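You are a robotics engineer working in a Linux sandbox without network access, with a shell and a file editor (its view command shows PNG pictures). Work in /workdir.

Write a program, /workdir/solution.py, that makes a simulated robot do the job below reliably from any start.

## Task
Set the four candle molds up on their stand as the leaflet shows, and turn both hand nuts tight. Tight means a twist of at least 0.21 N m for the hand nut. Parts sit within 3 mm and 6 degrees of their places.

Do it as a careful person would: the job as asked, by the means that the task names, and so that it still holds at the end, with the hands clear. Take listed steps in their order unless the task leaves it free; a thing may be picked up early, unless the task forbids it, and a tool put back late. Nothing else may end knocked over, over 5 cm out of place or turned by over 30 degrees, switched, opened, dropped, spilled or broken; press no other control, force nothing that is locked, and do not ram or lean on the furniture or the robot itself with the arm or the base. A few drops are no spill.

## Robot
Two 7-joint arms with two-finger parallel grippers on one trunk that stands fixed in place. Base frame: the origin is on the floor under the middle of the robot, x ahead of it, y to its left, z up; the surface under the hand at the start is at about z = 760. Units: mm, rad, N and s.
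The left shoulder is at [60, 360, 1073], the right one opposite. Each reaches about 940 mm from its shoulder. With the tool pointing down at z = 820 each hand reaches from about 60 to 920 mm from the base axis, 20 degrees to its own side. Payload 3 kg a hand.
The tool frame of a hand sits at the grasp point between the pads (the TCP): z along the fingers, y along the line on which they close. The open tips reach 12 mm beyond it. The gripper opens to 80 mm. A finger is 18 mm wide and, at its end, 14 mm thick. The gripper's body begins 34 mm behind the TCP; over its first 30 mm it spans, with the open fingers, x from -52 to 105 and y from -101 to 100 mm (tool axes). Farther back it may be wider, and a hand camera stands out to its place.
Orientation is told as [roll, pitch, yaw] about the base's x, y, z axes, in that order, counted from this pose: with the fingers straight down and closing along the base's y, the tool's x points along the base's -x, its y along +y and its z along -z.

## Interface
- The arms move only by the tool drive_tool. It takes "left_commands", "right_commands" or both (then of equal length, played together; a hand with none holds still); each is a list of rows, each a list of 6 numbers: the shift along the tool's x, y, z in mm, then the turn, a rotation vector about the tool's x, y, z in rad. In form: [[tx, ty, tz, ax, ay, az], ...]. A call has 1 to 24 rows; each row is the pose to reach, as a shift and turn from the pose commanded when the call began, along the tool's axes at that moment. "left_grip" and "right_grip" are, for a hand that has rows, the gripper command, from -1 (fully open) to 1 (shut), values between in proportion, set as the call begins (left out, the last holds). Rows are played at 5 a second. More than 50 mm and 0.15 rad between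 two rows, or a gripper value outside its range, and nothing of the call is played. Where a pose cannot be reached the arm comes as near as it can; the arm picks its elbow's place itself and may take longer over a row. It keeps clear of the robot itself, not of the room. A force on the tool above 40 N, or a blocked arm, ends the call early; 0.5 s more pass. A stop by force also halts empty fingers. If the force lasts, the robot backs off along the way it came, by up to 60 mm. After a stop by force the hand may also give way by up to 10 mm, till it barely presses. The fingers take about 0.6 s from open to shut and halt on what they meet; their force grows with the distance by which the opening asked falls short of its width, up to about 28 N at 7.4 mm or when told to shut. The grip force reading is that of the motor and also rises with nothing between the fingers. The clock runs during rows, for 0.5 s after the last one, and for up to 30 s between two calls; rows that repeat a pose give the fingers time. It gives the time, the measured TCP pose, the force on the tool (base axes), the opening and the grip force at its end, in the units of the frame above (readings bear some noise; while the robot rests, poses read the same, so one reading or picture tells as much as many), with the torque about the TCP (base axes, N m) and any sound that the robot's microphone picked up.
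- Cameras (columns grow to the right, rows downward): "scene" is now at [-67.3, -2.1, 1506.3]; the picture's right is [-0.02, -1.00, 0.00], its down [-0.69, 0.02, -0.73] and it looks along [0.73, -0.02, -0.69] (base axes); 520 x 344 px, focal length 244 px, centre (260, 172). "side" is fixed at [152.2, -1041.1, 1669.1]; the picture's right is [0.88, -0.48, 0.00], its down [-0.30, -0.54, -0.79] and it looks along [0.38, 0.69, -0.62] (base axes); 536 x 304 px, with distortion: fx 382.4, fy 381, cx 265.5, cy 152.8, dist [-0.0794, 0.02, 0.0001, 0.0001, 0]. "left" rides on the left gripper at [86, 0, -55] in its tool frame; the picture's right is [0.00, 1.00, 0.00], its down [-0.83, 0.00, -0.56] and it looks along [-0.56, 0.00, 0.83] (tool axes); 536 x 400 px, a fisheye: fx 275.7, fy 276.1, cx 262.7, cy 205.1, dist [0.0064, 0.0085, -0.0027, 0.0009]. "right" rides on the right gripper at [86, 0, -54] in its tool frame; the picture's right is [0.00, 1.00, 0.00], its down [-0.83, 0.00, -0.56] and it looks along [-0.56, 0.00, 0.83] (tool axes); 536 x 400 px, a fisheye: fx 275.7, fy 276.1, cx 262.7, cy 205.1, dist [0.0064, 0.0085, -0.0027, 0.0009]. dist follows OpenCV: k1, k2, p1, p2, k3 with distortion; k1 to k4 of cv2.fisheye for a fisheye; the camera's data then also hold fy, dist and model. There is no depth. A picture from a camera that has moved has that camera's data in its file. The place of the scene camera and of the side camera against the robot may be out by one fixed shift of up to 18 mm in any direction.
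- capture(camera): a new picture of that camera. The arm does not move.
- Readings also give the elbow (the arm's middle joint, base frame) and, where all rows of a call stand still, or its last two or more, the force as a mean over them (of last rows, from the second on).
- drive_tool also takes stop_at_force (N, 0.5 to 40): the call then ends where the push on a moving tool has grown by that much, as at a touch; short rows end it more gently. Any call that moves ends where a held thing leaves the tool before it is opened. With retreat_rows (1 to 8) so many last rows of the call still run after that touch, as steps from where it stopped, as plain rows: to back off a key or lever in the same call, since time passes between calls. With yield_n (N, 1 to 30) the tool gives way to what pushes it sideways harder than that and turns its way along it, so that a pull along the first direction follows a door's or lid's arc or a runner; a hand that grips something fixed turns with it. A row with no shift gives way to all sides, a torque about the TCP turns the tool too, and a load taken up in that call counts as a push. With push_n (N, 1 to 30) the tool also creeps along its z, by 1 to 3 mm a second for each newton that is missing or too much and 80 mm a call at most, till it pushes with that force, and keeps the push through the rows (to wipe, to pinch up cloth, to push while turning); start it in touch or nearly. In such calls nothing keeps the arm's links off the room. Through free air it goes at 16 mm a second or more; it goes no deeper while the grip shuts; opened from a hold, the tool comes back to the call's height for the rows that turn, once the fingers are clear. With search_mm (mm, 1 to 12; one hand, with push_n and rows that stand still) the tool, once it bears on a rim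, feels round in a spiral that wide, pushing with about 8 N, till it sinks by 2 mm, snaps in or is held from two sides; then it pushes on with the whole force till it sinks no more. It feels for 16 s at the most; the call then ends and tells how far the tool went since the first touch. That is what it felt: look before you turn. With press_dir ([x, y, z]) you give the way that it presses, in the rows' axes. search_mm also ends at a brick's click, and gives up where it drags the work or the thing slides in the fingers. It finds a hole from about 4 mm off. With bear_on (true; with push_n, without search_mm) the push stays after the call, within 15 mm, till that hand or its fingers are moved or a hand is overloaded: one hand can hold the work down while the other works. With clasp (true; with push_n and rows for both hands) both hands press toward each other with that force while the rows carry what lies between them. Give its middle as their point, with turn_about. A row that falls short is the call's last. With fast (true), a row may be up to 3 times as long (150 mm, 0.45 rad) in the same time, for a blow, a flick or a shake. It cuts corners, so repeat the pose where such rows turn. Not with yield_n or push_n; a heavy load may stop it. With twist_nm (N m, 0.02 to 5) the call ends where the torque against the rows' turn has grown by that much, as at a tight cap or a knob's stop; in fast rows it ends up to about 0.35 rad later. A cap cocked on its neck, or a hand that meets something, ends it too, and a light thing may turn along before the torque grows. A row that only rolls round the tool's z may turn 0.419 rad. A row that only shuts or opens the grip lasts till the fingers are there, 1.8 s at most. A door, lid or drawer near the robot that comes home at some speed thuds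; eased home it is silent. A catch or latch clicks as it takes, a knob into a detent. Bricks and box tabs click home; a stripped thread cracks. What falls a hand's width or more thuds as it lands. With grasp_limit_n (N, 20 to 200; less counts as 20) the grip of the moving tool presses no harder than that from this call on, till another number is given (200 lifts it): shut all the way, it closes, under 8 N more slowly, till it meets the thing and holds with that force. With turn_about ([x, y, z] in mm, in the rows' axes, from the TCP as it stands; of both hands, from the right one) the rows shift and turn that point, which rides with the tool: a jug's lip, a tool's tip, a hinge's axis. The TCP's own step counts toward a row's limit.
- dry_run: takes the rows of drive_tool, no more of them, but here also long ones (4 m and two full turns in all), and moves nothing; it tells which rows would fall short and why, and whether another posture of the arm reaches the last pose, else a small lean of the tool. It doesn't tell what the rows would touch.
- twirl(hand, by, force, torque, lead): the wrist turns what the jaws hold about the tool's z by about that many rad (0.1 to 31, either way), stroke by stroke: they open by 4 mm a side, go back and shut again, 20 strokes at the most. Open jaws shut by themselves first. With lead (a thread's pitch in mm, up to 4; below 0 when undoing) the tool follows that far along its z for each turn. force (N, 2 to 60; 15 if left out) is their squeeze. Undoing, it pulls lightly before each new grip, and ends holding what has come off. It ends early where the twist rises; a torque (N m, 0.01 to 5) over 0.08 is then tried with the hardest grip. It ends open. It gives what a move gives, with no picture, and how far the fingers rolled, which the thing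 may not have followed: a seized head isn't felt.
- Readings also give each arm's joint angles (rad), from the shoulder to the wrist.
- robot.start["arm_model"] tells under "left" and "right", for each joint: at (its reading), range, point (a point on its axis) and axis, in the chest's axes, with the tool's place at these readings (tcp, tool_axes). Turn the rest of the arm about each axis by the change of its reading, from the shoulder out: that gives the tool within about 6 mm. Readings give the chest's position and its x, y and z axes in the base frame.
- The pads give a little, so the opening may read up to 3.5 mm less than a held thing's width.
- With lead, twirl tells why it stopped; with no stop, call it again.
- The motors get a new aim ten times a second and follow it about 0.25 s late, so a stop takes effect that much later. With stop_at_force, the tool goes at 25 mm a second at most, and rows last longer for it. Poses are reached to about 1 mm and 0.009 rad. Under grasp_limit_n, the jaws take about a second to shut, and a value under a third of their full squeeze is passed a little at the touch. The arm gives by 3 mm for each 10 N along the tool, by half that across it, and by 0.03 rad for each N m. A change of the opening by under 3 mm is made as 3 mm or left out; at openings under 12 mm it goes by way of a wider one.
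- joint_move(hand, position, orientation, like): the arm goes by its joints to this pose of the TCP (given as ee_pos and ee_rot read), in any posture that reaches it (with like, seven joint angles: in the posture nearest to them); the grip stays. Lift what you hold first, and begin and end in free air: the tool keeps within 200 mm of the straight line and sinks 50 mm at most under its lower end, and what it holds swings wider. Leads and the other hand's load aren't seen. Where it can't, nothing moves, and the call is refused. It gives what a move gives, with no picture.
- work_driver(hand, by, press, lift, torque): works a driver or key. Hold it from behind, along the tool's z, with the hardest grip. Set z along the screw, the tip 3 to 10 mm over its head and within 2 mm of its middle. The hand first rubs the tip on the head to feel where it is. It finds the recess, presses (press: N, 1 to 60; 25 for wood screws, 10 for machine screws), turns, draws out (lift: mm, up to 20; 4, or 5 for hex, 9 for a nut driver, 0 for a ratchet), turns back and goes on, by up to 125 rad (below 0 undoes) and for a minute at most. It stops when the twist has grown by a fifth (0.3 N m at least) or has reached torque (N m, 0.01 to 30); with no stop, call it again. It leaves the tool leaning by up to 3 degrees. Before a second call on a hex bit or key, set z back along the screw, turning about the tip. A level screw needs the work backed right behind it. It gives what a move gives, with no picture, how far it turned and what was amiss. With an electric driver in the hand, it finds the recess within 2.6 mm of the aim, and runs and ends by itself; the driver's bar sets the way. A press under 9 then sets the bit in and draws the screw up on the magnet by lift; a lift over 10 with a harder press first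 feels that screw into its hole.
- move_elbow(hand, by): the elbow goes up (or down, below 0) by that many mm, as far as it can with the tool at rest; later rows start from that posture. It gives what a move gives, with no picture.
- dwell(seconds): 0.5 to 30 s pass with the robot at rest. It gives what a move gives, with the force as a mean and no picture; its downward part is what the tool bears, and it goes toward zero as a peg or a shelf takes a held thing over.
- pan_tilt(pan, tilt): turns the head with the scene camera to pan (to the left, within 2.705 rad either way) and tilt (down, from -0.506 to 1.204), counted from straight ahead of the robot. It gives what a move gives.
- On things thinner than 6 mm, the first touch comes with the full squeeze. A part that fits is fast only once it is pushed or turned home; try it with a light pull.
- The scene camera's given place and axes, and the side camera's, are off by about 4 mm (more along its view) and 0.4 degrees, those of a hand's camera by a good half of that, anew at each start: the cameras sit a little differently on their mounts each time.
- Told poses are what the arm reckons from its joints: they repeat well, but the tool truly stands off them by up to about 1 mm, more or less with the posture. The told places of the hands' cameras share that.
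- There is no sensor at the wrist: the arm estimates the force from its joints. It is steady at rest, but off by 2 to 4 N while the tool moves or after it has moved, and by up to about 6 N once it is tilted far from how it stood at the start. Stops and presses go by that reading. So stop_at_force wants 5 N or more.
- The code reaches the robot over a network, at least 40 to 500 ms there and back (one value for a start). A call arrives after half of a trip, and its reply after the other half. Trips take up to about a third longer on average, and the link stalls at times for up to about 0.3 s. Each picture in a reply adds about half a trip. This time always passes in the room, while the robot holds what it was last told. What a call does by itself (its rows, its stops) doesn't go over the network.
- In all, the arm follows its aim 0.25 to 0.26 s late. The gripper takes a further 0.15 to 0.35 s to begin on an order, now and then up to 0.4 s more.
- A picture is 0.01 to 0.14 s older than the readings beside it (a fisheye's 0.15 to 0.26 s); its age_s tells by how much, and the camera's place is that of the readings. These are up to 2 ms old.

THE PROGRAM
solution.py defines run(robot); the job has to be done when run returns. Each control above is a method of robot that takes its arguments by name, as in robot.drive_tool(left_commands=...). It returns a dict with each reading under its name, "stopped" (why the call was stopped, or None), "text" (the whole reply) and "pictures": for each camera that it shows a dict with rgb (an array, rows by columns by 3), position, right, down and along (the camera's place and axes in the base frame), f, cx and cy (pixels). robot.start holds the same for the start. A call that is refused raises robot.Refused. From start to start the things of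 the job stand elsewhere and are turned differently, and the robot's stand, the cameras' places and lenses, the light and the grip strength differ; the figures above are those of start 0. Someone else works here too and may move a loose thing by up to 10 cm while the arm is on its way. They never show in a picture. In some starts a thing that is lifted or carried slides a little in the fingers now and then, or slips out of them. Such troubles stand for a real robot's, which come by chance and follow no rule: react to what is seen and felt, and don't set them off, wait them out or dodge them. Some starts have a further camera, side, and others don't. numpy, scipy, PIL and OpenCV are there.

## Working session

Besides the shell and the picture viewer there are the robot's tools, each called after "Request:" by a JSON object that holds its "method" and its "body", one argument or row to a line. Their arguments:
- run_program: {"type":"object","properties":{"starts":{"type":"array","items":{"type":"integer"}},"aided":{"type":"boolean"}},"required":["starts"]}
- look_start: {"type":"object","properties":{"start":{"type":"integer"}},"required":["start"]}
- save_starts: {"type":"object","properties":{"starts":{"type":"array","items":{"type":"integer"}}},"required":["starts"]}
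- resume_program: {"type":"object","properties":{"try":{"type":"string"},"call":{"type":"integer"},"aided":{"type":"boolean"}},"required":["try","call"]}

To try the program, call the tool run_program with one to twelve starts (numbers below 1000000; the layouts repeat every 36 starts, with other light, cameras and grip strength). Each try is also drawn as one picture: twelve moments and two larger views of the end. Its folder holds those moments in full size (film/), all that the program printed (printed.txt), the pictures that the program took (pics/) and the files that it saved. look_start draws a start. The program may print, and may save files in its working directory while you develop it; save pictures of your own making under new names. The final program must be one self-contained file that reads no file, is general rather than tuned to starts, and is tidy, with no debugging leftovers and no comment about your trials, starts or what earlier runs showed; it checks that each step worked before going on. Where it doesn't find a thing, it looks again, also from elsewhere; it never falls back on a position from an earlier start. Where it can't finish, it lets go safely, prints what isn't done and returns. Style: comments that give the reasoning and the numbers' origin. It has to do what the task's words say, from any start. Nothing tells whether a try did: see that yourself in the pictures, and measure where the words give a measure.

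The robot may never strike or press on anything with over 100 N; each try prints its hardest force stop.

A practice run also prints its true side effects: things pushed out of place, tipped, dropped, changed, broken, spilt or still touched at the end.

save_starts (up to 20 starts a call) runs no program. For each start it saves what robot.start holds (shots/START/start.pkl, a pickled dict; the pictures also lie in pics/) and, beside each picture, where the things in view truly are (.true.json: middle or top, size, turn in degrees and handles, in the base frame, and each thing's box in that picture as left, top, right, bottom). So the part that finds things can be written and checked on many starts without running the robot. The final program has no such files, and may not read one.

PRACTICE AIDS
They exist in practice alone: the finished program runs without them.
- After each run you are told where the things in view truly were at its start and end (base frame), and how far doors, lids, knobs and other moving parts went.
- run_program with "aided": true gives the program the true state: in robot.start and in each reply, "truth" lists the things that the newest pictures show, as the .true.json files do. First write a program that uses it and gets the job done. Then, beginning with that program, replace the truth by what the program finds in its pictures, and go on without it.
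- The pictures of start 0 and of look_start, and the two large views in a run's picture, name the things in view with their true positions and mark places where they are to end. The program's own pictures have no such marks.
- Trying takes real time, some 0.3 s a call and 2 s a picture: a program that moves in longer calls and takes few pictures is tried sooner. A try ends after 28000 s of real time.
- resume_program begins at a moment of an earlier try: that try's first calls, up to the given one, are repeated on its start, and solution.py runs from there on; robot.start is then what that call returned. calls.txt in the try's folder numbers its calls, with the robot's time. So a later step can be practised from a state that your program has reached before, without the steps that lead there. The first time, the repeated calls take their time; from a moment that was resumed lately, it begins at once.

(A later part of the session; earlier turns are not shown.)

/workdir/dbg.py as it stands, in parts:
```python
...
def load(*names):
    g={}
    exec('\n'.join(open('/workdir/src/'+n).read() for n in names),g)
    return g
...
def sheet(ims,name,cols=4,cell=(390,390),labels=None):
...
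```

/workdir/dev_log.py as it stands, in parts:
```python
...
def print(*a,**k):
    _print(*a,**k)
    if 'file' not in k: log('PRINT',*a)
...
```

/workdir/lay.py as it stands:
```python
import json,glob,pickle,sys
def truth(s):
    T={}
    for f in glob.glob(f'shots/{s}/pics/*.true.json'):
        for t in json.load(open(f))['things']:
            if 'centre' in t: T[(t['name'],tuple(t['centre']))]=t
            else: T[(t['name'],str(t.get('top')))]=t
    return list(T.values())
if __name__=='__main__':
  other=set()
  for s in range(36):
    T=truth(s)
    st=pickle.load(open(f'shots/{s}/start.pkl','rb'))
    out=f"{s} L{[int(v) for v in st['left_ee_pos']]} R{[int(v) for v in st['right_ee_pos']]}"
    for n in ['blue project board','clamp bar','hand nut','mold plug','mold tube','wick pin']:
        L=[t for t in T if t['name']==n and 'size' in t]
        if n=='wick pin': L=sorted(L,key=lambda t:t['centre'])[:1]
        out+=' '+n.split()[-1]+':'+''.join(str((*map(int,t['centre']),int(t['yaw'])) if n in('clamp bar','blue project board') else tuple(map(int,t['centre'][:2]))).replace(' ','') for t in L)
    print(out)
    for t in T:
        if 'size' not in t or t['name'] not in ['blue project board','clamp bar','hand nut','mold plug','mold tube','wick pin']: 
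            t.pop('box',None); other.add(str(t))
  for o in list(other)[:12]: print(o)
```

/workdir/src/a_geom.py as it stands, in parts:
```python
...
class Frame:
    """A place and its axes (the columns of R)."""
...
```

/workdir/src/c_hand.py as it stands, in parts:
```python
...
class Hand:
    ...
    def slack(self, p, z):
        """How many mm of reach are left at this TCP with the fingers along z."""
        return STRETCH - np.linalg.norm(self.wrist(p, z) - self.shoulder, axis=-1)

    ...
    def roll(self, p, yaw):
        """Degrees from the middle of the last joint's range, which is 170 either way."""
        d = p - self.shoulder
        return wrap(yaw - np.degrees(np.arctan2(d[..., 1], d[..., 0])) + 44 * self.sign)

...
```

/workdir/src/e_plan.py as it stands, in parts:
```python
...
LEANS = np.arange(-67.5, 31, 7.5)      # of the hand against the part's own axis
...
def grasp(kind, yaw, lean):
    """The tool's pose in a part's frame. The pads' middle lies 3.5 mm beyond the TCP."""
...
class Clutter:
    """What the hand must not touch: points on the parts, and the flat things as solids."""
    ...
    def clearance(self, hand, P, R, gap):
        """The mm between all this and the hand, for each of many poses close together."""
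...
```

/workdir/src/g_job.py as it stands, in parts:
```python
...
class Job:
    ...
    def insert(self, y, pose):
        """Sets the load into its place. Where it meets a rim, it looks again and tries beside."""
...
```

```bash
wrap_(Job,'calibrate',lambda j,r,v:log(' calib',j.hand.side,j.hand.mount.p,G['stand'].frame.p,sc('stand')))
wrap_(Job,'inspect',lambda j,r,p:log(' inspect',p.kind,p.middle,'%.0f'%p.frame.tilt,sc(p.kind)))
wrap_(Job,'survey',lambda j,r:log('SURVEY board',j.scene.board.p,'block',j.scene.block.p,' '.join('%s(%d,%d,%d|%d)'%(p.kind,*p.middle,p.frame.tilt) for p in j.scene.loose),'missing',{k:j.scene.missing(k) for k in STEPS if j.scene.missing(k)}))
def _save(j,kind):
    hs=[{k:v for k,v in h.__dict__.items() if k!='robot'} for h in(j.right,j.left)]
    def plain(o):
        if isinstance(o,Frame): return ('F',o.p,o.R)
        if isinstance(o,Part): return ('P',plain(o.__dict__))
        if isinstance(o,dict): return {k:plain(v) for k,v in o.items()}
        if isinstance(o,(list,tuple)): return type(o)(plain(v) for v in o)
        return o
    G.setdefault('states',{})[G['calls']]=plain(dict(hands=hs,scene=j.scene.__dict__,side=j.hand.side))
def _move(j,m,kind): log('MOVE',m.part.kind,m.hand.side,m.part.middle,'->',m.place if m.place is not None else m.put.p,'cost %.1f'%m.cost,'yaw %.0f->%.0f'%((m.frame@m.grip).yaw,m.put.yaw),'lean %.0f'%np.degrees(np.arctan2(-m.grip.R[2,0],-m.grip.R[2,2])))
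wrap_(Job,'next_move',_move,_save)
wrap_(Job,'free_hand',before=lambda j:log('RECOVER',sys.exc_info()[1] or ''))
_print=print
def print(*a,**k):
    _print(*a,**k)
    if 'file' not in k: log('PRINT',*a)
RESUME=None
def run(robot):
    j=Job(Spy(robot)); t=time.process_time()
    if RESUME:
        def back(o):
            if isinstance(o,tuple) and o and isinstance(o[0],str) and o[0]=='F': return Frame(o[1],o[2])
            if isinstance(o,tuple) and o and isinstance(o[0],str) and o[0]=='P': p=Part.__new__(Part); p.__dict__.update(back(o[1])); return p
            if isinstance(o,dict): return {k:back(v) for k,v in o.items()}
            if isinstance(o,(list,tuple)): return type(o)(back(v) for v in o)
            return o
        s=back(pickle.loads(RESUME[1])); G['calls']=RESUME[0]
        for h,d in zip((j.right,j.left),s['hands']): h.__dict__.update(d)
        j.scene.__dict__.update(s['scene']); j.hand=getattr(j,s['side']); j.calibrated=True
        real=j.survey; j.survey=lambda:setattr(j,'survey',real); free=j.free_hand; j.free_hand=lambda:setattr(j,'free_hand',free)
    try: j.work()
    finally:
        log('END cpu %.0f'%(time.process_time()-t),'elbow',G['elbow'],sorted(j.scene.placed))
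        pickle.dump(dict(views=G['views'],states=G.get('states')),open('state.pkl','wb'))
E
cat > mk.py <<'E'
import sys,glob,pickle
s=''.join(open(f).read() for f in sorted(glob.glob('/workdir/src/*.py')))
if 'final' not in sys.argv:
    d=open('/workdir/dev_log.py').read()
    if len(sys.argv)>2:
        st=pickle.load(open(f'/workdir/runs/{sys.argv[1]}/state.pkl','rb'))['states']; c=int(sys.argv[2])
        d=d.replace('RESUME=None','RESUME=(%d,%r)'%(c,pickle.dumps(st[c])))
    s+=d
open('/workdir/solution.py','w').write(s); compile(s,'solution.py','exec')
E
python3 mk.py
cat > t13.py <<'E'
# planner dry run over all layouts
from dbg import *
import sys,time,glob,os
import t8
g=load(*sorted(os.path.basename(f) for f in glob.glob('src/*.py'))); globals().update(g)
np.set_printoptions(precision=0,suppress=True,linewidth=200)
for s in ([int(a) for a in sys.argv[1:]] or range(36)):
    th,off=t8.layout(s); j=Job(t8.Rob); sc=j.scene; t0=time.time()
    for k,f in th:
        f=Frame(f.p,f.R)
        if k in('board','stand'): setattr(sc,k,f)
        else: sc.loose.append(Part(k,f))
    sc.block=sc.board@Frame(BLOCK_AT); out=''
    for n in range(30):
        kind=next((k for k in STEPS if sc.open_places(k)),None)
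        if not kind: break
        try: m=j.next_move(kind)
        except Trouble as e: out+=' FAIL '+str(e); break
        j.hand=m.hand; lean=np.degrees(np.arctan2(-m.grip.R[2,0],-m.grip.R[2,2]))
        if m.place is None:
            m.part.frame=Frame((*(m.put@m.grip.inv()).out(Z*HEIGHT[m.part.kind]/2)[:2],772)); m.part.moves+=1; out+=' [%s %s%.0f>%d,%d]'%(m.part.kind,m.hand.side[0],m.cost,*m.part.frame.p[:2])
        else:
            sc.loose.remove(m.part); sc.placed[kind,m.place]=Frame((0,m.place,SEAT[kind]))
            if m.cost>15 or kind=='nut': out+=' %s:%s%.0f/%.0f'%(kind[:2],m.hand.side[0],m.cost,lean)
    print(s,'%d'%off,'%.0fs'%(time.time()-t0),out,flush=True)
E
timeout 560 python3 t13.py 0 1 2 6 12 17 33 35
```

```text
0 0 64s  pl:r22/-38 [plug l15>635,59] tu:r17/-45 tu:r23/-38 tu:r26/-22 [tube l9>620,59] tu:r27/-15 nu:r2/-0 [nut r2>620,-165] [nut r16>620,-165] [nut r31>620,-165] [nut r46>620,-165] [nut r61>620,-165] [nut r76>620,-165] [nut r91>620,-165] [nut r106>620,-165] [nut r121>620,-165] [nut r136>620,-165] [nut r151>620,-165] [nut r166>620,-165] [nut r181>620,-165] [nut r196>620,-165]
1 0 57s  tu:r17/-45 tu:r22/-38 [tube l2>620,90] tu:r21/-0 [tube l6>650,59] tu:r27/-15 nu:r2/-0 [nut r2>650,30] [nut r16>650,90] [nut r31>650,90] [nut r46>650,90] [nut r61>650,90] [nut r76>650,90] [nut r91>650,90] [nut r106>650,90] [nut r121>650,90] [nut r136>650,90] [nut r151>650,90] [nut r166>650,90] [nut r181>650,90] [nut r196>650,90]
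2 0 56s  [tube l6>635,60] [tube l0>725,45] pl:l26/-30 tu:r16/-45 tu:r19/-38 tu:r22/-0 [tube l6>710,60] tu:r28/-15 nu:r2/-0 [nut r2>620,15] [nut r16>620,75] [nut r31>620,75] [nut r46>620,75] [nut r61>620,75] [nut r76>620,75] [nut r91>620,75] [nut r106>620,75] [nut r121>620,75] [nut r136>620,75] [nut r151>620,75] [nut r166>620,75] [nut r181>620,75]
6 0 69s  pl:r19/-30 tu:r18/-45 tu:r33/-53 [tube l7>620,89] tu:r21/-0 [tube l5>650,59] tu:r27/-15 nu:r7/-0 [nut r27>618,-164] [nut r16>620,-165] [nut r31>620,-165] [nut r46>620,-165] [nut r61>620,-165] [nut r76>620,-165] [nut r91>620,-165] [nut r106>620,-165] [nut r121>620,-165] [nut r136>620,-165] [nut r151>620,-165] [nut r166>620,-165] [nut r181>620,-165] [nut r196>620,-165]
12 0 59s  [tube l9>710,60] [tube l8>620,90] pl:l27/-30 tu:r16/-45 tu:r19/-38 [tube l2>620,90] tu:r21/-0 [tube l3>620,90] tu:r27/-15 nu:r2/-0 [nut r25>620,29] [nut r16>620,30] [nut r31>620,30] [nut r46>620,30] [nut r61>620,30] [nut r76>620,30] [nut r91>620,30] [nut r106>620,30] [nut r121>620,30] [nut r136>620,30] [nut r151>620,30] [nut r166>620,30]
17 100 33s  pl:l21/-22 tu:l18/-45 tu:l18/-38 tu:l30/-22 [tube l4>620,219] tu:r24/-22 nu:r3/-0 [nut r10>620,-184] nu:l10/-0
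33 0 18s  pl:r15/-30 [tube l7>650,60] [tube l3>740,45] [tube l1>710,150] FAIL no plug was found that a hand can take to the stand
35 -50 43s  tu:r21/-45 [tube l16>680,84] tu:r20/-38 [tube l13>695,85] tu:r23/-0 [tube l45>620,107] tu:r25/-7 nu:r2/-0 nu:r7/-0<string>:769: RuntimeWarning: invalid value encountered in arcsin
```

```bash
cd /workdir && cat > t14.py <<'E'
from dbg import *
import sys,time,glob,os
import t8
g=load(*sorted(os.path.basename(f) for f in glob.glob('src/*.py'))); globals().update(g)
np.set_printoptions(precision=0,suppress=True,linewidth=200)
j=Job(t8.Rob); base=[('board',Frame([740,-160,760])),('stand',Frame([800,-160,772]))]
c=Clutter(base)
for h in(j.left,j.right):
  for lean in LEANS:
    poses=[Frame([875,54,772])@grasp('plug',y,lean) for y in range(0,360,10)]
    P,R=np.array([f.p for f in poses]),np.array([f.R for f in poses]); sl=h.slack(P,R[:,:,2]); roll=h.roll(P,np.arange(0,360,10)); cl=c.clearance(h,P,R,42)
    o=' '.join('%d:s%.0f,r%.0f,c%.0f'%(10*i,sl[i],roll[i],cl[i]) for i in range(36) if sl[i]>-8)
    if o: print(h.side,lean,o)
E
python3 t14.py | cut -c1-330
```

```text
left -67.5 110:s2,r174,c-32 120:s18,r-176,c-18 130:s26,r-166,c-1 140:s27,r-155,c-1 150:s20,r-145,c-4 160:s13,r-135,c-38 170:s21,r-125,c-14 180:s27,r-115,c-20 190:s26,r-105,c-19 200:s16,r-95,c-13 210:s-0,r-85,c-16
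left -60.0 110:s2,r174,c-30 120:s17,r-176,c-17 130:s25,r-166,c-1 140:s28,r-155,c7 150:s25,r-145,c-5 160:s23,r-135,c-12 170:s26,r-125,c-17 180:s28,r-115,c-19 190:s25,r-105,c-15 200:s16,r-95,c-18 210:s-0,r-85,c-23
left -52.5 110:s0,r174,c-24 120:s14,r-176,c-18 130:s23,r-166,c-1 140:s27,r-155,c3 150:s28,r-145,c-6 160:s27,r-135,c-11 170:s28,r-125,c-19 180:s27,r-115,c-18 190:s22,r-105,c-19 200:s13,r-95,c-26 210:s-2,r-85,c-25
left -45.0 110:s-4,r174,c-19 120:s9,r-176,c-18 130:s18,r-166,c-2 140:s24,r-155,c0 150:s26,r-145,c-6 160:s27,r-135,c-12 170:s26,r-125,c-19 180:s23,r-115,c-19 190:s18,r-105,c-26 200:s8,r-95,c-26 210:s-6,r-85,c-23
left -37.5 120:s2,r-176,c-13 130:s11,r-165,c-3 140:s17,r-155,c-3 150:s20,r-145,c-6 160:s21,r-135,c-13 170:s20,r-125,c-18 180:s16,r-115,c-21 190:s10,r-105,c-24 200:s1,r-95,c-18
left -30.0 130:s-0,r-165,c-5 140:s6,r-155,c-3 150:s9,r-145,c-6 160:s10,r-135,c-13 170:s9,r-125,c-15 180:s5,r-115,c-21 190:s-1,r-105,c-16
left -22.5 150:s-7,r-145,c-6 160:s-6,r-135,c-13 170:s-7,r-125,c-10
left 22.5 330:s-7,r35,c-6 340:s-6,r45,c-13 350:s-7,r55,c-10
left 30.0 0:s5,r65,c-21 10:s-1,r75,c-16 310:s-0,r15,c-5 320:s6,r25,c-3 330:s9,r35,c-6 340:s10,r45,c-13 350:s9,r55,c-15
```

```bash
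cd /workdir && python3 - <<'E'
import pickle,numpy as np
np.set_printoptions(precision=3,suppress=True,linewidth=200)
s=pickle.load(open('shots/0/start.pkl','rb'))
m=s['arm_model']['right']; print(type(m), m if not isinstance(m,dict) else m.keys())
for k,v in m.items():
    if isinstance(v,list) and v and isinstance(v[0],dict):
        for j in v: print(j)
    else: print(k,v)
print([ (j['at'],j['range']) for j in s['arm_model']['left']['joints']])
E
python3 - <<'E'
import sys; sys.path.insert(0,'/workdir')
from dbg import *
ims=[]
for run,i in(('009_start12',7),('009_start17',7),('009_start32',9),('011_start35',8)):
    S=[s for s in pickle.load(open(f'/workdir/runs/{run}/shots.pkl','rb')) if s['tag']=='l']; ims.append(np.ascontiguousarray(S[3]['rgb'][::-1,::-1]))
sheet(ims,'/workdir/v/a.png',2,(536,400))
E
```

```text
<class 'dict'> dict_keys(['at', 'range', 'point', 'axis', 'slides', 'tcp', 'tool_axes'])
at [0.08849, 0.03403, -0.00785, 1.95163, 0.0, 1.15576, 0.08151]
range [[-2.86234, 2.86234], [-1.72788, 1.72788], [-2.86234, 2.86234], [0.10472, 3.03687], [-2.86234, 2.86234], [-0.57596, 3.12414], [-3.64774, 2.07694]]
point [[60.0, -360.0, 0.0], [60.0, -360.0, 0.0], [70.7, -359.1, 315.8], [152.9, -352.4, 313.0], [536.3, -321.5, 233.7], [536.3, -321.5, 233.7], [624.1, -314.4, 126.8]]
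axis [[0.0, 0.0, 1.0], [-0.0883, 0.9961, 0.0], [0.0339, 0.003, 0.9994], [-0.0805, 0.9968, -0.0003], [0.9122, 0.0736, -0.4031], [-0.0805, 0.9968, -0.0003], [0.0002, -0.0003, -1.0]]
slides [False, False, False, False, False, False, False]
tcp [624.1, -314.4, 26.8]
tool_axes [[-1.0, 0.0009, -0.0002], [0.0009, 1.0, -0.0003], [0.0002, -0.0003, -1.0]]Traceback (most recent call last):
  File "<stdin>", line 9, in <module>
KeyError: 'joints'
```

View /workdir/v/a.png

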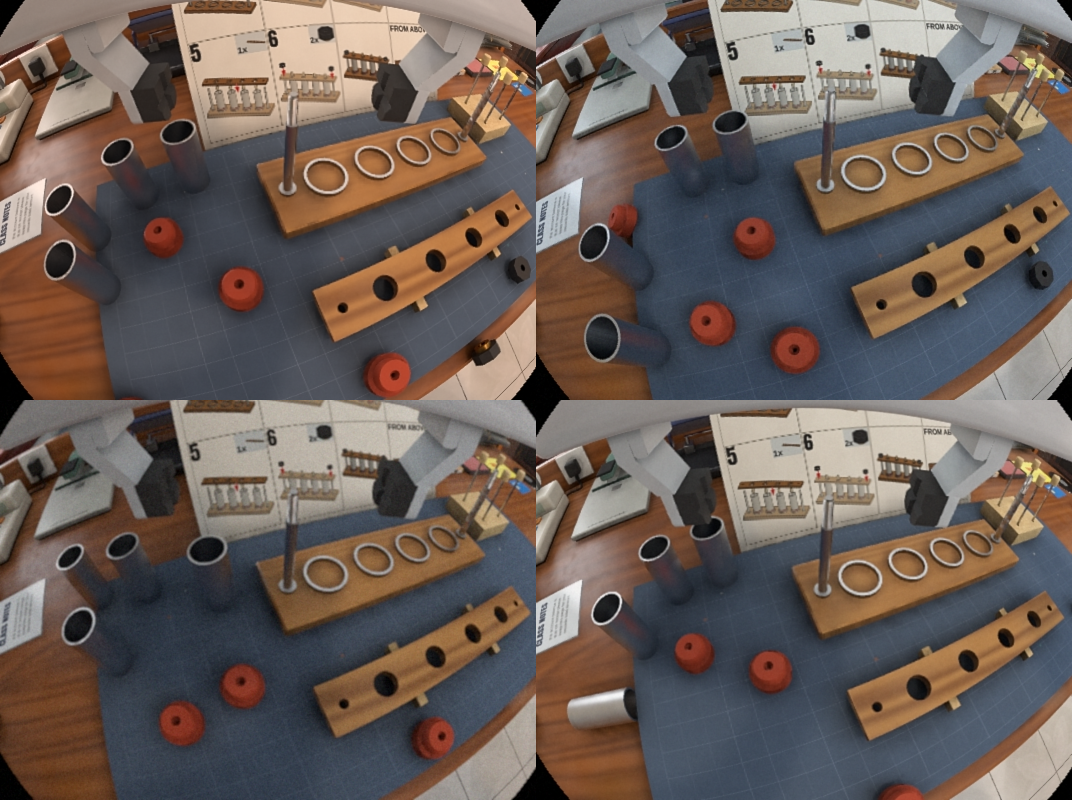

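```bash
cd /workdir && ls && wc -l src/*.py && cat mk.py && cat src/a_geom.py
```

```text
cam.py
dbg.py
dev_exp.py
dev_log.py
dev_survey.py
lay.py
lib0.py
lib1.py
mk.py
pics
runs
shots
solution.py
src
start0
t1.py
t10.py
t11.py
t12.py
t13.py
t14.py
t2.py
t3.py
t4.py
t5.py
t6.py
t7.py
t8.py
t9.py
v
  171 src/a_geom.py
  271 src/b_fit.py
  132 src/c_hand.py
  107 src/d_find.py
  122 src/e_plan.py
  163 src/f_scene.py
  419 src/g_job.py
 1385 total
import sys,glob,pickle
s=''.join(open(f).read() for f in sorted(glob.glob('/workdir/src/*.py')))
if 'final' not in sys.argv:
    d=open('/workdir/dev_log.py').read()
    if len(sys.argv)>2:
        st=pickle.load(open(f'/workdir/runs/{sys.argv[1]}/state.pkl','rb'))['states']; c=int(sys.argv[2])
        d=d.replace('RESUME=None','RESUME=(%d,%r)'%(c,pickle.dumps(st[c])))
    s+=d
open('/workdir/solution.py','w').write(s); compile(s,'solution.py','exec')
import copy

import cv2
import numpy as np
from scipy import ndimage
from scipy.spatial import cKDTree
from scipy.spatial.transform import Rotation

# ---------------------------------------------------------------------------
# Sizes of the kit in mm, measured in close pictures of the hand cameras.
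# Every part has its origin at the middle of its foot; long parts lie along y.
# ---------------------------------------------------------------------------
DESK_Z = 760.0              # as the task gives it; the board's fit refines it
BOARD = (165.0, 365.0, 12.0)
BLOCK, BLOCK_AT = (43.0, 47.5, 28.0), (95.0, -242.5, 12.0)    # the pins' block, fixed on it
BLOCK_HOLES = [(x, y, 4.0) for x in (-25, 25) for y in (-27.5, 27.5)]    # their floors
BASE = (45.0, 160.0, 18.0)  # the stand's base: half width, half length, height
BASE_FEET = 5.0
RING_Y = (96.0, 32.0, -32.0, -96.0)
RING_IN, RING_OUT, RING_TOP = 20.6, 24.0, 26.2
STUD_Y = (140.0, -140.0)
STUD_SHOULDER, STUD_TOP = 110.0, 138.0
FOOT_R, FLANGE_R, FLANGE_FOOT, FLANGE_H = 19.1, 20.0, 2.2, 14.0
SPIGOT_R, SPIGOT_H, PLUG_TOP_R, PLUG_H = 15.2, 22.0, 13.7, 25.0
FUNNEL_R = 4.2
TUBE_R, BORE_R, TUBE_H = 18.0, 15.5, 80.0
ROD_R, KNOB_R, KNOB_FOOT, PIN_H = 1.8, 6.5, 106.0, 122.0
BAR = (24.0, 158.0, 10.0)
POUR_R, STUD_HOLE_R = 12.0, 4.3
NUT_FLAT, NUT_H, NUT_HOLE_R, BOSS_R, BOSS_H = 15.0, 17.0, 4.1, 8.0, 5.2

X, Y, Z = np.eye(3)


def unit(v):
    return v / (np.linalg.norm(v, axis=-1, keepdims=True) + 1e-12)


def turn(vector):
    return Rotation.from_rotvec(vector).as_matrix()


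def rot_z(degrees):
    return turn(np.radians(degrees) * Z)


def turn_of(matrix):
    return Rotation.from_matrix(matrix).as_rotvec()


def wrap(degrees, period=360.0):
    return (degrees + period / 2) % period - period / 2


class Frame:
    """A place and its axes (the columns of R)."""

    def __init__(self, p=(0, 0, 0), R=None):
        self.p = np.array(p, float)
        self.R = np.eye(3) if R is None else np.array(R, float)

    def __matmul__(self, other):
        return Frame(self.out(other.p), self.R @ other.R)

    def inv(self):
        return Frame(-self.p @ self.R, self.R.T)

    def out(self, points):
        return np.asarray(points, float) @ self.R.T + self.p

    def into(self, points):
        return (np.asarray(points, float) - self.p) @ self.R

    def moved(self, shift=(0, 0, 0), spin=(0, 0, 0)):
        return Frame(self.p + shift, turn(np.array(spin, float)) @ self.R)

    @property
    def yaw(self):
        return np.degrees(np.arctan2(-self.R[0, 1], self.R[1, 1]))

    @property
    def tilt(self):
        return np.degrees(np.arccos(np.clip(self.R[2, 2], -1, 1)))


class Solid:
    """A box, or a cylinder along z, by its middle and half sizes."""

    def __init__(self, middle, half, rounded=False):
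        self.middle, self.half = np.array(middle, float), np.array(half, float)
        self.rounded = rounded

    def distance(self, points):
        q = np.abs(points - self.middle)
        if self.rounded:
            q = np.stack([np.hypot(q[..., 0], q[..., 1]), q[..., 2]], -1) - self.half[1:]
        else:
            q = q - self.half
        return np.sqrt((np.maximum(q, 0) ** 2).sum(-1)) + np.minimum(q.max(-1), 0)

    def hides(self, points, eye, grow):
        """Which points have this solid, grown by so many mm, between them and the eye."""
        o, d, half = points - self.middle, eye - points + 1e-9, self.half + grow
        a, b = (-half - o) / d, (half - o) / d
        near, far = np.minimum(a, b).max(-1), np.maximum(a, b).min(-1)
        if self.rounded:
            dd = (d[:, :2] ** 2).sum(-1)
            mid = -(o[:, :2] * d[:, :2]).sum(-1) / dd
            room = mid ** 2 - ((o[:, :2] ** 2).sum(-1) - half[0] ** 2) / dd
            root = np.sqrt(np.maximum(room, 0))
            near = np.maximum(near, mid - root)
            far = np.where(room > 0, np.minimum(far, mid + root), -1)
        return np.maximum(near, 0) < np.minimum(far, 1)

    def skin(self, step):
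        """Points on the surface, about a step apart."""
        axes = [np.linspace(-h, h, int(np.ceil(2 * h / step)) + 1) for h in self.half]
        if self.rounded:
            r = self.half[0]
            a = np.linspace(0, 2 * np.pi, max(6, int(2 * np.pi * r / step)), endpoint=False)
            rim = np.stack([np.cos(a), np.sin(a), 0 * a], -1) * r
            points = [rim + z * Z for z in axes[2]] + [rim[::2] / 2 + self.half[2] * Z]
            return np.vstack(points) + self.middle
        grid = np.stack(np.meshgrid(*axes), -1).reshape(-1, 3)
        return grid[(np.abs(grid) > self.half - 1e-6).any(-1)] + self.middle


def box(x0, x1, y0, y1, z0, z1):
    low, high = np.array([x0, y0, z0], float), np.array([x1, y1, z1], float)
    return Solid((low + high) / 2, np.abs(high - low) / 2)


def slab(size):
    return box(-size[0], size[0], -size[1], size[1], 0, size[2])


def cylinder(r, z0, z1, y=0.0):
    return Solid((0, y, (z0 + z1) / 2), (r, r, abs(z1 - z0) / 2), True)


SOLIDS = {
    "stand": [slab(BASE)]
    + [cylinder(5, BASE[2], STUD_SHOULDER, y) for y in STUD_Y]
    + [cylinder(4, STUD_SHOULDER, STUD_TOP, y) for y in STUD_Y]
    + [cylinder(RING_OUT, BASE[2], RING_TOP, y) for y in RING_Y],
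    "plug": [cylinder(FLANGE_R, FLANGE_FOOT, FLANGE_H), cylinder(FOOT_R, 0, FLANGE_FOOT),
             cylinder(SPIGOT_R, FLANGE_H, SPIGOT_H), cylinder(PLUG_TOP_R, SPIGOT_H, PLUG_H)],
    "tube": [cylinder(TUBE_R, 0, TUBE_H)],
    "pin": [cylinder(ROD_R, 0, KNOB_FOOT), cylinder(KNOB_R, KNOB_FOOT, PIN_H)],
    "bar": [slab(BAR)],
    "nut": [cylinder(BOSS_R, 0, BOSS_H), cylinder(NUT_FLAT, BOSS_H, NUT_H)],
    "block": [slab(BLOCK)],
    "board": [slab(BOARD)] + [box(-104, -36, y - 5, y + 5, 0, 24) for y in (-65, 65)],  # bar rests
}
HEIGHT = {"stand": BASE[2], "plug": PLUG_H, "tube": TUBE_H, "pin": PIN_H, "bar": BAR[2],
          "nut": NUT_H, "block": BLOCK[2], "board": BOARD[2]}


def hand_solids(gap):
    """The hand in its tool frame, as the other hand's camera shows it."""
    g = gap / 2
    solids = [box(-22, 22, -103, 103, -60, -34), box(-29, 29, -103, 103, -100, -60),
              box(-52, -29, -16, 16, -83, -47),      # the box opposite the camera
              box(74, 108, -13, 13, -82, -47),       # the camera
              box(29, 80, -6, 6, -96, -66),          # its bracket
              cylinder(46, -270, -100), box(-33, 33, -92, 92, -152, -100)]
    for s in (-1, 1):                                # a finger slants out behind its pad
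        solids += [box(-9, 9, s * g, s * (g + 14.5), -5, 12),
                   box(-10, 10, s * (g + 6), s * (g + 20), -13, -5),
                   box(-10.5, 10.5, s * (g + 2), s * (g + 26), -34, -13)]
    return solids
```

```bash
cd /workdir && cat src/b_fit.py src/c_hand.py
```

```text
# ---------------------------------------------------------------------------
# Pictures, and fitting a part's outline to them
# ---------------------------------------------------------------------------
class View:
    """A picture of a hand's fisheye camera, with the hand's pose when it was taken."""

    def __init__(self, picture, tool, gap, mount):
        self.rgb = picture["rgb"].astype(np.float32)
        u, _, v = np.linalg.svd(np.array([picture["right"], picture["down"], picture["along"]]).T)
        self.told = Frame(picture["position"], u @ v)
        self.eye = self.told @ mount
        self.tool, self.gap = tool, gap
        self.f = np.array([picture["f"], picture.get("fy", picture["f"])])
        self.c = np.array([picture["cx"], picture["cy"]])
        self.k = np.array(picture.get("dist", [0, 0, 0, 0]), float)

    def bend(self, angle):
        t = angle * angle
        return 1 + t * (self.k[0] + t * (self.k[1] + t * (self.k[2] + t * self.k[3])))

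    def project(self, points):
        q = self.eye.into(points)
        r = np.hypot(q[..., 0], q[..., 1]) + 1e-9
        angle = np.arctan2(r, q[..., 2])
        return q[..., :2] * (angle * self.bend(angle) / r)[..., None] * self.f + self.c

    def sample(self, pixels):
        pixels = pixels.astype(np.float32)
        return cv2.remap(self.rgb, pixels[..., 0], pixels[..., 1], cv2.INTER_CUBIC)

    def shows(self, points, margin=6):
        """Which points lie in the picture and not behind the hand itself."""
        points = np.atleast_2d(points)
        pixels = self.project(points)
        seen = ((pixels > margin) & (pixels < np.array(self.rgb.shape[1::-1]) - margin)).all(-1)
        seen &= np.linalg.norm((pixels - self.c) / self.f, axis=-1) < 1.06   # black corners
        q, eye = self.tool.into(points), self.tool.into(self.eye.p)
        hand = hand_solids(self.gap)
        for solid in hand[:1] + hand[7:]:
            seen &= ~solid.hides(q, eye, 1.0)
        return seen


# Colour mixes that are high on the part's side of an edge; either of a pair may answer.
# They are linear in R, G, B, so blur does not shift the edge, and a colour cast keeps their signs.
RED = np.array([1.0, -1.8, 0.0] * 2)               # a plug against anything else
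WOOD = np.array([1.0, 0.0, -1.0] * 2)              # wood against the blue board
METAL = np.array([0.0, 0.0, 1.0] * 2)              # a ring's top against wood
LIGHT = np.array([0.4, 0.4, 0.2] * 2)
PALE = np.array([0.0, 0.0, 1.0, 0.7, 0.0, 0.0])    # brighter than the board or than the desk
ANY = np.zeros(6)                                  # any change of colour


def circle(r, z, mix, y=0.0, n=40):
    """Edge points as rows of place, direction, outward side and colour mix."""
    a = np.arange(n) * 2 * np.pi / n
    out = np.stack([np.cos(a), np.sin(a), 0 * a], -1)
    return np.hstack([out * r + [0, y, z], np.cross(Z, out), out, np.tile(mix, (n, 1))])


def line(a, b, out, mix, step):
    n = max(2, int(np.linalg.norm(b - a) / step))
    t = (np.arange(n)[:, None] + 1) / (n + 1)
    return np.hstack([a + t * (b - a), np.tile(np.r_[unit(b - a), out, mix], (n, 1))])


def limbs(eye, r, z0, z1, mix, step, y=0.0):
    """The two lines along which a cylinder meets its background."""
    heading = np.arctan2(eye[1] - y, eye[0])
    half = np.arccos(min(1.0, r / (np.hypot(eye[0], eye[1] - y) + 1e-9)))
    sides = [np.array([np.cos(a), np.sin(a), 0]) for a in (heading - half, heading + half)]
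    rows = np.vstack([line(s * r + [0, y, z0], s * r + [0, y, z1], s, mix, step) for s in sides])
    return rows if half > 0.2 else rows[:0]


def skyline(rim, eye, up):
    """Of the rim of a top (up 1) or a foot (up -1), the part with just one face in view."""
    ray = eye - rim[:, :3]
    rim = rim[((ray * rim[:, 6:9]).sum(-1) > 0) != (ray[:, 2] * up > 0)]
    rim[:, 8] = up
    return rim


def drum(eye, r, z0, z1, mix, n):
    return np.vstack([skyline(circle(r, z0, mix, n=n), eye, -1), limbs(eye, r, z0, z1, mix, 2.0),
                      skyline(circle(r, z1, mix, n=n), eye, 1)])


def prism(eye, corners, z0, z1, mix, step):
    ends = np.roll(corners, -1, 0)
    outs = unit(np.cross(ends - corners, Z))
    faces = ((eye - corners) * outs).sum(-1) > 0
    rows = []
    for i, (a, b) in enumerate(zip(corners, ends)):
        rows += [skyline(line(a + z * Z, b + z * Z, outs[i], mix, step), eye, up)
                 for z, up in ((z0, -1), (z1, 1))]
        if faces[i] != faces[i - 1]:
            rows.append(line(a + z0 * Z, a + z1 * Z, outs[i] + outs[i - 1], mix, step))
    return np.vstack(rows)


def rectangle(size):
    return np.array([[1, 1, 0], [-1, 1, 0], [-1, -1, 0], [1, -1, 0]]) * np.array(size)


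def outline(kind, eye):
    """The edges that a part shows to an eye, in the part's own frame."""
    rims, marks = [], []     # against the background, and on the part itself
    above, below = bool(eye[2] > HEIGHT[kind]), bool(eye[2] < 0)
    if kind == "board":
        rims = [prism(eye, rectangle(BOARD), 0, BOARD[2], -WOOD, 15.0)]
    elif kind == "block":
        rims = [prism(eye, rectangle(BLOCK), 0, BLOCK[2], WOOD, 4.0)]
    elif kind == "stand":
        rims = [prism(eye, rectangle(BASE), BASE_FEET, BASE[2], WOOD, 6.0)]
        for y in RING_Y:
            marks += [circle(RING_OUT, RING_TOP, METAL, y), circle(RING_IN, RING_TOP, -METAL, y)]
    elif kind == "plug":
        rims = [skyline(circle(FOOT_R, 0, RED, n=60), eye, -1),
                drum(eye, FLANGE_R, FLANGE_FOOT, FLANGE_H, RED, 60),
                drum(eye, SPIGOT_R, FLANGE_H, SPIGOT_H, RED, 40),
                skyline(circle(PLUG_TOP_R, PLUG_H, RED), eye, 1)]
        marks = above * [circle(FUNNEL_R, PLUG_H, -LIGHT, n=24)]
    elif kind == "tube":
        end, far, up = (TUBE_H, 0, -1) if eye[2] > TUBE_H / 2 else (0, TUBE_H, 1)
        rims = [limbs(eye, TUBE_R, 0, TUBE_H, ANY, 5.0), skyline(circle(TUBE_R, far, ANY), eye, up)]
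        if abs(unit(eye - end * Z)[2]) > 0.25 and (above or below):
            marks = [circle(TUBE_R, end, PALE), circle(BORE_R, end, -LIGHT)]
        else:
            rims.append(skyline(circle(TUBE_R, end, ANY), eye, -up))
    elif kind == "pin":
        rims = [drum(eye, KNOB_R, KNOB_FOOT, PIN_H, ANY, 24),
                limbs(eye, ROD_R, 0, KNOB_FOOT, ANY, 4.0)]
    elif kind == "bar":
        rims = [prism(eye, rectangle(BAR), 0, BAR[2], WOOD, 6.0)]
        marks = [circle(POUR_R, BAR[2], -LIGHT, y, 30) for y in RING_Y]
        marks += [circle(STUD_HOLE_R, BAR[2], -LIGHT, y, 14) for y in STUD_Y]
    else:
        a = np.radians(22.5 + 45 * np.arange(8))
        corners = np.stack([np.cos(a), np.sin(a), 0 * a], -1) * NUT_FLAT / np.cos(np.pi / 8)
        rims = [prism(eye, corners, BOSS_H, NUT_H, -PALE, 1.8)]
        marks = [drum(eye, BOSS_R, 0, BOSS_H, WOOD, 24)]
        marks += above * [circle(NUT_HOLE_R, NUT_H, -LIGHT, n=20)]
        marks += below * [circle(NUT_HOLE_R, 0, -LIGHT, n=20)]
    rims = np.vstack(rims)
    if kind == "plug":       # red on red shows nothing
        for solid in SOLIDS[kind]:
            rims = rims[~solid.hides(eye + 2 * (rims[:, :3] - eye), eye, -0.3)]
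    edges = np.vstack([rims] + marks)
    for solid in SOLIDS[kind]:
        edges = edges[~solid.hides(edges[:, :3], eye, -0.4)]
    return edges


def visible_edges(view, kind, frame, others):
    """A part's edge points in the base frame, less those that something hides."""
    edges = outline(kind, frame.into(view.eye.p))
    edges = np.hstack([frame.out(edges[:, :3]), edges[:, 3:6] @ frame.R.T,
                       edges[:, 6:9] @ frame.R.T, edges[:, 9:]])
    edges = edges[view.shows(edges[:, :3])]
    # Starting 3 mm toward the eye keeps what a part stands on from hiding it.
    points = edges[:, :3] + 3 * unit(view.eye.p - edges[:, :3])
    seen = np.ones(len(edges), bool)
    for other_kind, other in others:
        q, eye = other.into(points), other.into(view.eye.p)
        for solid in SOLIDS[other_kind]:
            seen &= ~solid.hides(q, eye, 0.7)
    return edges[seen]


def match_edges(view, edges, window):
    """Looks across each edge for the real one.

    Gives its offset in pixels, how sure that is (0 to 1), and the pixels that the
    edge moves per mm of each base axis.
    """
    points = edges[:, :3]
    pixels = view.project(points)
    slope = np.stack([view.project(points + 0.1 * a) - pixels for a in (X, Y, Z)], -1) * 10
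    along = unit(np.einsum("nij,nj->ni", slope, edges[:, 3:6]))
    across = along[:, ::-1] * [1, -1]
    across *= np.sign(np.einsum("ni,nij,nj->n", across, slope, edges[:, 6:9]) + 1e-9)[:, None]
    steps = np.arange(-window - 2, window + 2.01, 0.5)
    strip = sum(view.sample(pixels[:, None] + steps[:, None] * across[:, None] + t * along[:, None])
                for t in (-1, 0, 1)) / 3
    fall = -2 * ndimage.gaussian_filter1d(strip, 1.4, axis=1, order=1, mode="nearest")
    mix = edges[:, 9:].reshape(-1, 2, 3)
    strength = np.where(mix.any((1, 2))[:, None], np.einsum("nsc,nmc->nsm", fall, mix).max(-1),
                        np.linalg.norm(fall, axis=-1) * 0.6)
    peak = (strength >= np.roll(strength, 1, 1)) & (strength >= np.roll(strength, -1, 1))
    nearness = np.exp(-(steps / window) ** 2) * (np.abs(steps) <= window)
    i = np.clip(np.argmax(strength * peak * nearness, 1), 1, len(steps) - 2)
    n = np.arange(len(i))
    before, top, after = strength[n, i - 1], strength[n, i], strength[n, i + 1]
    offset = steps[i] + 0.25 * np.clip((before - after) / (before - 2 * top + after - 1e-9), -1, 1)
    sure = np.clip((top - 1.5) / 4, 0, 1) * peak[n, i]     # grain makes about 1.5 levels a pixel
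    return offset, sure, np.einsum("ni,nij->nj", across, slope)


class Fit:
    """A fitted pose; score is the share of the visible outline that was found on its place."""

    def __init__(self, frame, score, count, mount=None):
        self.frame, self.score, self.count, self.mount = frame, score, count, mount
        self.merit = count * (score - 0.5)     # points found, less points missed


def freedom(shift, spin=(0, 0, 0), axes=np.eye(3)):
    """How far a fit may move a part: mm along and degrees about the given axes."""
    return np.block([[axes * np.array(shift), np.zeros((3, 3))],
                     [np.zeros((3, 3)), axes * np.radians(spin)]])


def fit(views, kind, frame, free, others=(), windows=(7, 4, 2.5, 2), pivot=None, mount=None):
    """Moves a part's model till its outline lies on the edges in the pictures.

    With a mount given, the camera's seat on the hand is fitted too. Each picture
    may then also be off a little by itself, since the arm's pose is only reckoned.
    """
    pivot = Z * (HEIGHT[kind] / 2 if pivot is None else pivot)
    calibrating = mount is not None
    seat = freedom((3, 3, 3), (0.4, 0.4, 0.4))
    jitter = freedom((0.2, 0.2, 0.2), (0.04, 0.04, 0.04))
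    size = 6 + calibrating * 6 * (1 + len(views))
    total, score, count = np.zeros(size), 0.0, 0
    start, views = frame, [copy.copy(v) for v in views]
    for window in windows:
        rows, offsets, sures = [], [], []
        for i, view in enumerate(views):
            edges = visible_edges(view, kind, frame, others)
            if len(edges) == 0:
                continue
            offset, sure, gain = match_edges(view, edges, window)
            row = np.zeros((len(edges), size))
            row[:, :6] = np.hstack([gain, np.cross(edges[:, :3] - frame.out(pivot), gain)]) @ free
            if calibrating:
                lever = np.cross(edges[:, :3] - view.eye.p, gain)
                camera = -np.hstack([gain @ view.eye.R, lever @ view.eye.R])
                row[:, 6:12], row[:, 12 + 6 * i:18 + 6 * i] = camera @ seat, camera @ jitter
            rows.append(row), offsets.append(offset), sures.append(sure)
        if not rows:
            return Fit(start, 0.0, 0, mount)
        rows, offset, sure = np.vstack(rows), np.hstack(offsets), np.hstack(sures)
        step = np.zeros(size)
        for scale in np.geomspace(window, max(0.5, window / 4), 5):
            weight = sure / (1 + ((offset - rows @ step) / scale) ** 2) ** 2
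            step = np.linalg.solve(rows.T @ (rows * weight[:, None]) + np.eye(size),
                                   rows.T @ (offset * weight) - total)
        total += step
        change = free @ total[:6]
        frame = start.moved(spin=change[3:])
        frame.p = start.out(pivot) + change[:3] - frame.R @ pivot
        score = float(np.mean((np.abs(offset - rows @ step) < 1.2) & (sure > 0.15)))
        count = len(offset)
        if calibrating:
            change = seat @ total[6:12]
            fitted = mount @ Frame(change[:3], turn(change[3:]))
            for i, view in enumerate(views):
                own = jitter @ total[12 + 6 * i:18 + 6 * i]
                view.eye = view.told @ fitted @ Frame(own[:3], turn(own[3:]))
    return Fit(frame, score, count, fitted if calibrating else None)


def rod_contrast(view, frame):
    """How well both sides of a pin's rod lie on edges. It mirrors the room, so one may mislead."""
    rows = limbs(frame.into(view.eye.p), ROD_R, 10, KNOB_FOOT, ANY, 2.0)
    inner, outer = view.sample(view.project(frame.out(
        [rows[:, :3] + d * rows[:, 6:9] for d in (-0.6, 0.6)])))
    return np.sqrt(np.linalg.norm(inner - outer, axis=-1)).reshape(2, -1).min(0).sum()


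# ---------------------------------------------------------------------------
# The arms
# ---------------------------------------------------------------------------
DOWN = np.diag([-1.0, 1.0, -1.0])   # the tool's axes with the fingers straight down
STRETCH = 712.0                     # shoulder to wrist; the arm is straight at about 720
ROW_MM, ROW_RAD = 40.0, 0.13        # a little under what a row may take


class Trouble(Exception):
    """A step did not work; the text says what was seen or felt."""


def tool_axes(yaw, lean=0.0):
    """A lean below 0 tips the hand about its closing line so that the camera rides high."""
    return rot_z(yaw) @ turn(-np.radians(lean) * Y) @ DOWN


def swing_to(a, b):
    """The shortest turn that takes direction a to direction b."""
    axis = np.cross(a, b)
    return unit(axis) * np.arctan2(np.linalg.norm(axis), a @ b)


class Hand:
    """One arm. Rows count from the commanded pose, which no reading gives: aim tracks it."""

    def __init__(self, robot, side):
        self.robot, self.side = robot, side
        self.sign = 1 if side == "left" else -1
        self.shoulder = np.array(robot.start["chest position"]) + [60, 360 * self.sign, 0]
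        self.mount, self.bias, self.sightings = Frame(), np.zeros(3), []
        self.read(robot.start)
        self.aim = self.pose

    def read(self, reply):
        angles = Rotation.from_euler("xyz", reply[self.side + "_ee_rot"])
        self.reading = Frame(reply[self.side + "_ee_pos"], angles.as_matrix() @ DOWN)
        self.pose = self.reading.moved(self.bias)
        self.gap = reply[self.side + "_finger_gap"]
        self.stopped, self.said = reply["stopped"], reply["text"]

    def wrist(self, p, z):
        """The wrist's middle: 207 mm behind the TCP and 88 mm across, toward the shoulder."""
        back = p - 207 * z
        to_shoulder = self.shoulder - back
        return back + 88 * unit(to_shoulder - z * (to_shoulder * z).sum(-1, keepdims=True))

    def slack(self, p, z):
        """How many mm of reach are left at this TCP with the fingers along z."""
        return STRETCH - np.linalg.norm(self.wrist(p, z) - self.shoulder, axis=-1)

    def within(self, frame, spare):
        """The pose, drawn toward the shoulder if it leaves less reach than that."""
        short = max(0.0, spare - self.slack(frame.p, frame.R[:, 2]))
        return frame.moved(short * unit((self.shoulder - frame.p) * [1, 1, 0]))

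    def roll(self, p, yaw):
        """Degrees from the middle of the last joint's range, which is 170 either way."""
        d = p - self.shoulder
        return wrap(yaw - np.degrees(np.arctan2(d[..., 1], d[..., 0])) + 44 * self.sign)

    def split(self, frame):
        """A pose's yaw, counted so that the last joint stays in range, and its lean."""
        lean = swing_to(-Z, frame.R[:, 2])
        yaw = Frame(R=turn(-lean) @ frame.R @ DOWN).yaw
        middle = wrap(yaw - self.roll(frame.p, yaw))
        return middle + wrap(yaw - middle), lean @ rot_z(yaw)

    def route(self, start, goal, step):
        """Poses from start to goal. Yaw and lean change apart, so a held part stays upright."""
        (yaw0, lean0), (yaw1, lean1) = self.split(start), self.split(goal)
        spare = min(0.0, *(self.slack(f.p, f.R[:, 2]) for f in (start, goal)))
        count = max(1, int(np.ceil(np.linalg.norm(goal.p - start.p) / step)))
        while True:
            poses = []
            for t in np.arange(count + 1) / count:
                R = rot_z(yaw0 + t * (yaw1 - yaw0)) @ turn(lean0 + t * (lean1 - lean0)) @ DOWN
                poses.append(self.within(Frame(start.p + t * (goal.p - start.p), R), spare - 3))
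            if all(np.linalg.norm(b.p - a.p) < step + 5
                   and np.linalg.norm(turn_of(a.R.T @ b.R)) < ROW_RAD
                   for a, b in zip(poses, poses[1:])):
                return poses[1:]
            count += 1

    def play(self, poses, **options):
        for i in range(0, len(poses), 24):
            steps = [self.aim.inv() @ pose for pose in poses[i:i + 24]]
            rows = [np.r_[s.p, turn_of(s.R)].tolist() for s in steps]
            self.read(self.robot.drive_tool(**{self.side + "_commands": rows}, **options))
            if self.stopped:
                self.aim = self.pose
                return
            self.aim = self.aim @ steps[-1]

    def move(self, *goals, step=ROW_MM):
        """Goes through free air. The arm lags 0.25 s, so it rests two rows at each corner."""
        poses, start = [], self.aim
        for goal in goals:
            poses += self.route(start, goal, step) + [goal] * 2
            start = goal
        self.play(poses)
        if self.stopped:
            raise Trouble(f"the {self.side} arm was stopped: {self.stopped}")
        if np.linalg.norm(self.pose.p - start.p) > 12:
            self.aim = self.pose
            raise Trouble(f"the {self.side} arm fell short of its goal")

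    def feel(self, *goals, force):
        """Goes slowly through the goals; tells whether a touch of that force ended it."""
        legs = zip((self.aim,) + goals, goals)
        self.play([pose for a, b in legs for pose in self.route(a, b, 4.5)], stop_at_force=force)
        return bool(self.stopped)

    def grip(self, gap):
        self.play([self.aim] * 3, **{self.side + "_grip": float(np.clip(1 - gap / 40, -1, 1))})

    def look(self):
        """A picture. The camera's told place is steadier than the TCP's, so it sets the aim.

        The two readings differ by the camera's seat and by a fixed shift of up to 1 mm.
        """
        picture = self.robot.capture(camera=self.side)["pictures"][self.side]
        view = View(picture, self.pose, self.gap, self.mount)
        self.sightings.append((self.reading, view.told))
        rows = [np.hstack([tcp.R, np.eye(3)]) for tcp, _ in self.sightings] + [0.3 * np.eye(6)[3:]]
        shifts = [eye.p - tcp.p for tcp, eye in self.sightings] + [np.zeros(3)]
        seat, self.bias = np.split(np.linalg.lstsq(np.vstack(rows), np.hstack(shifts))[0], 2)
        axes = Rotation.from_matrix([tcp.R.T @ eye.R for tcp, eye in self.sightings]).mean()
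        self.aim = self.pose = view.tool = view.told @ Frame(seat, axes.as_matrix()).inv()
        return view
```

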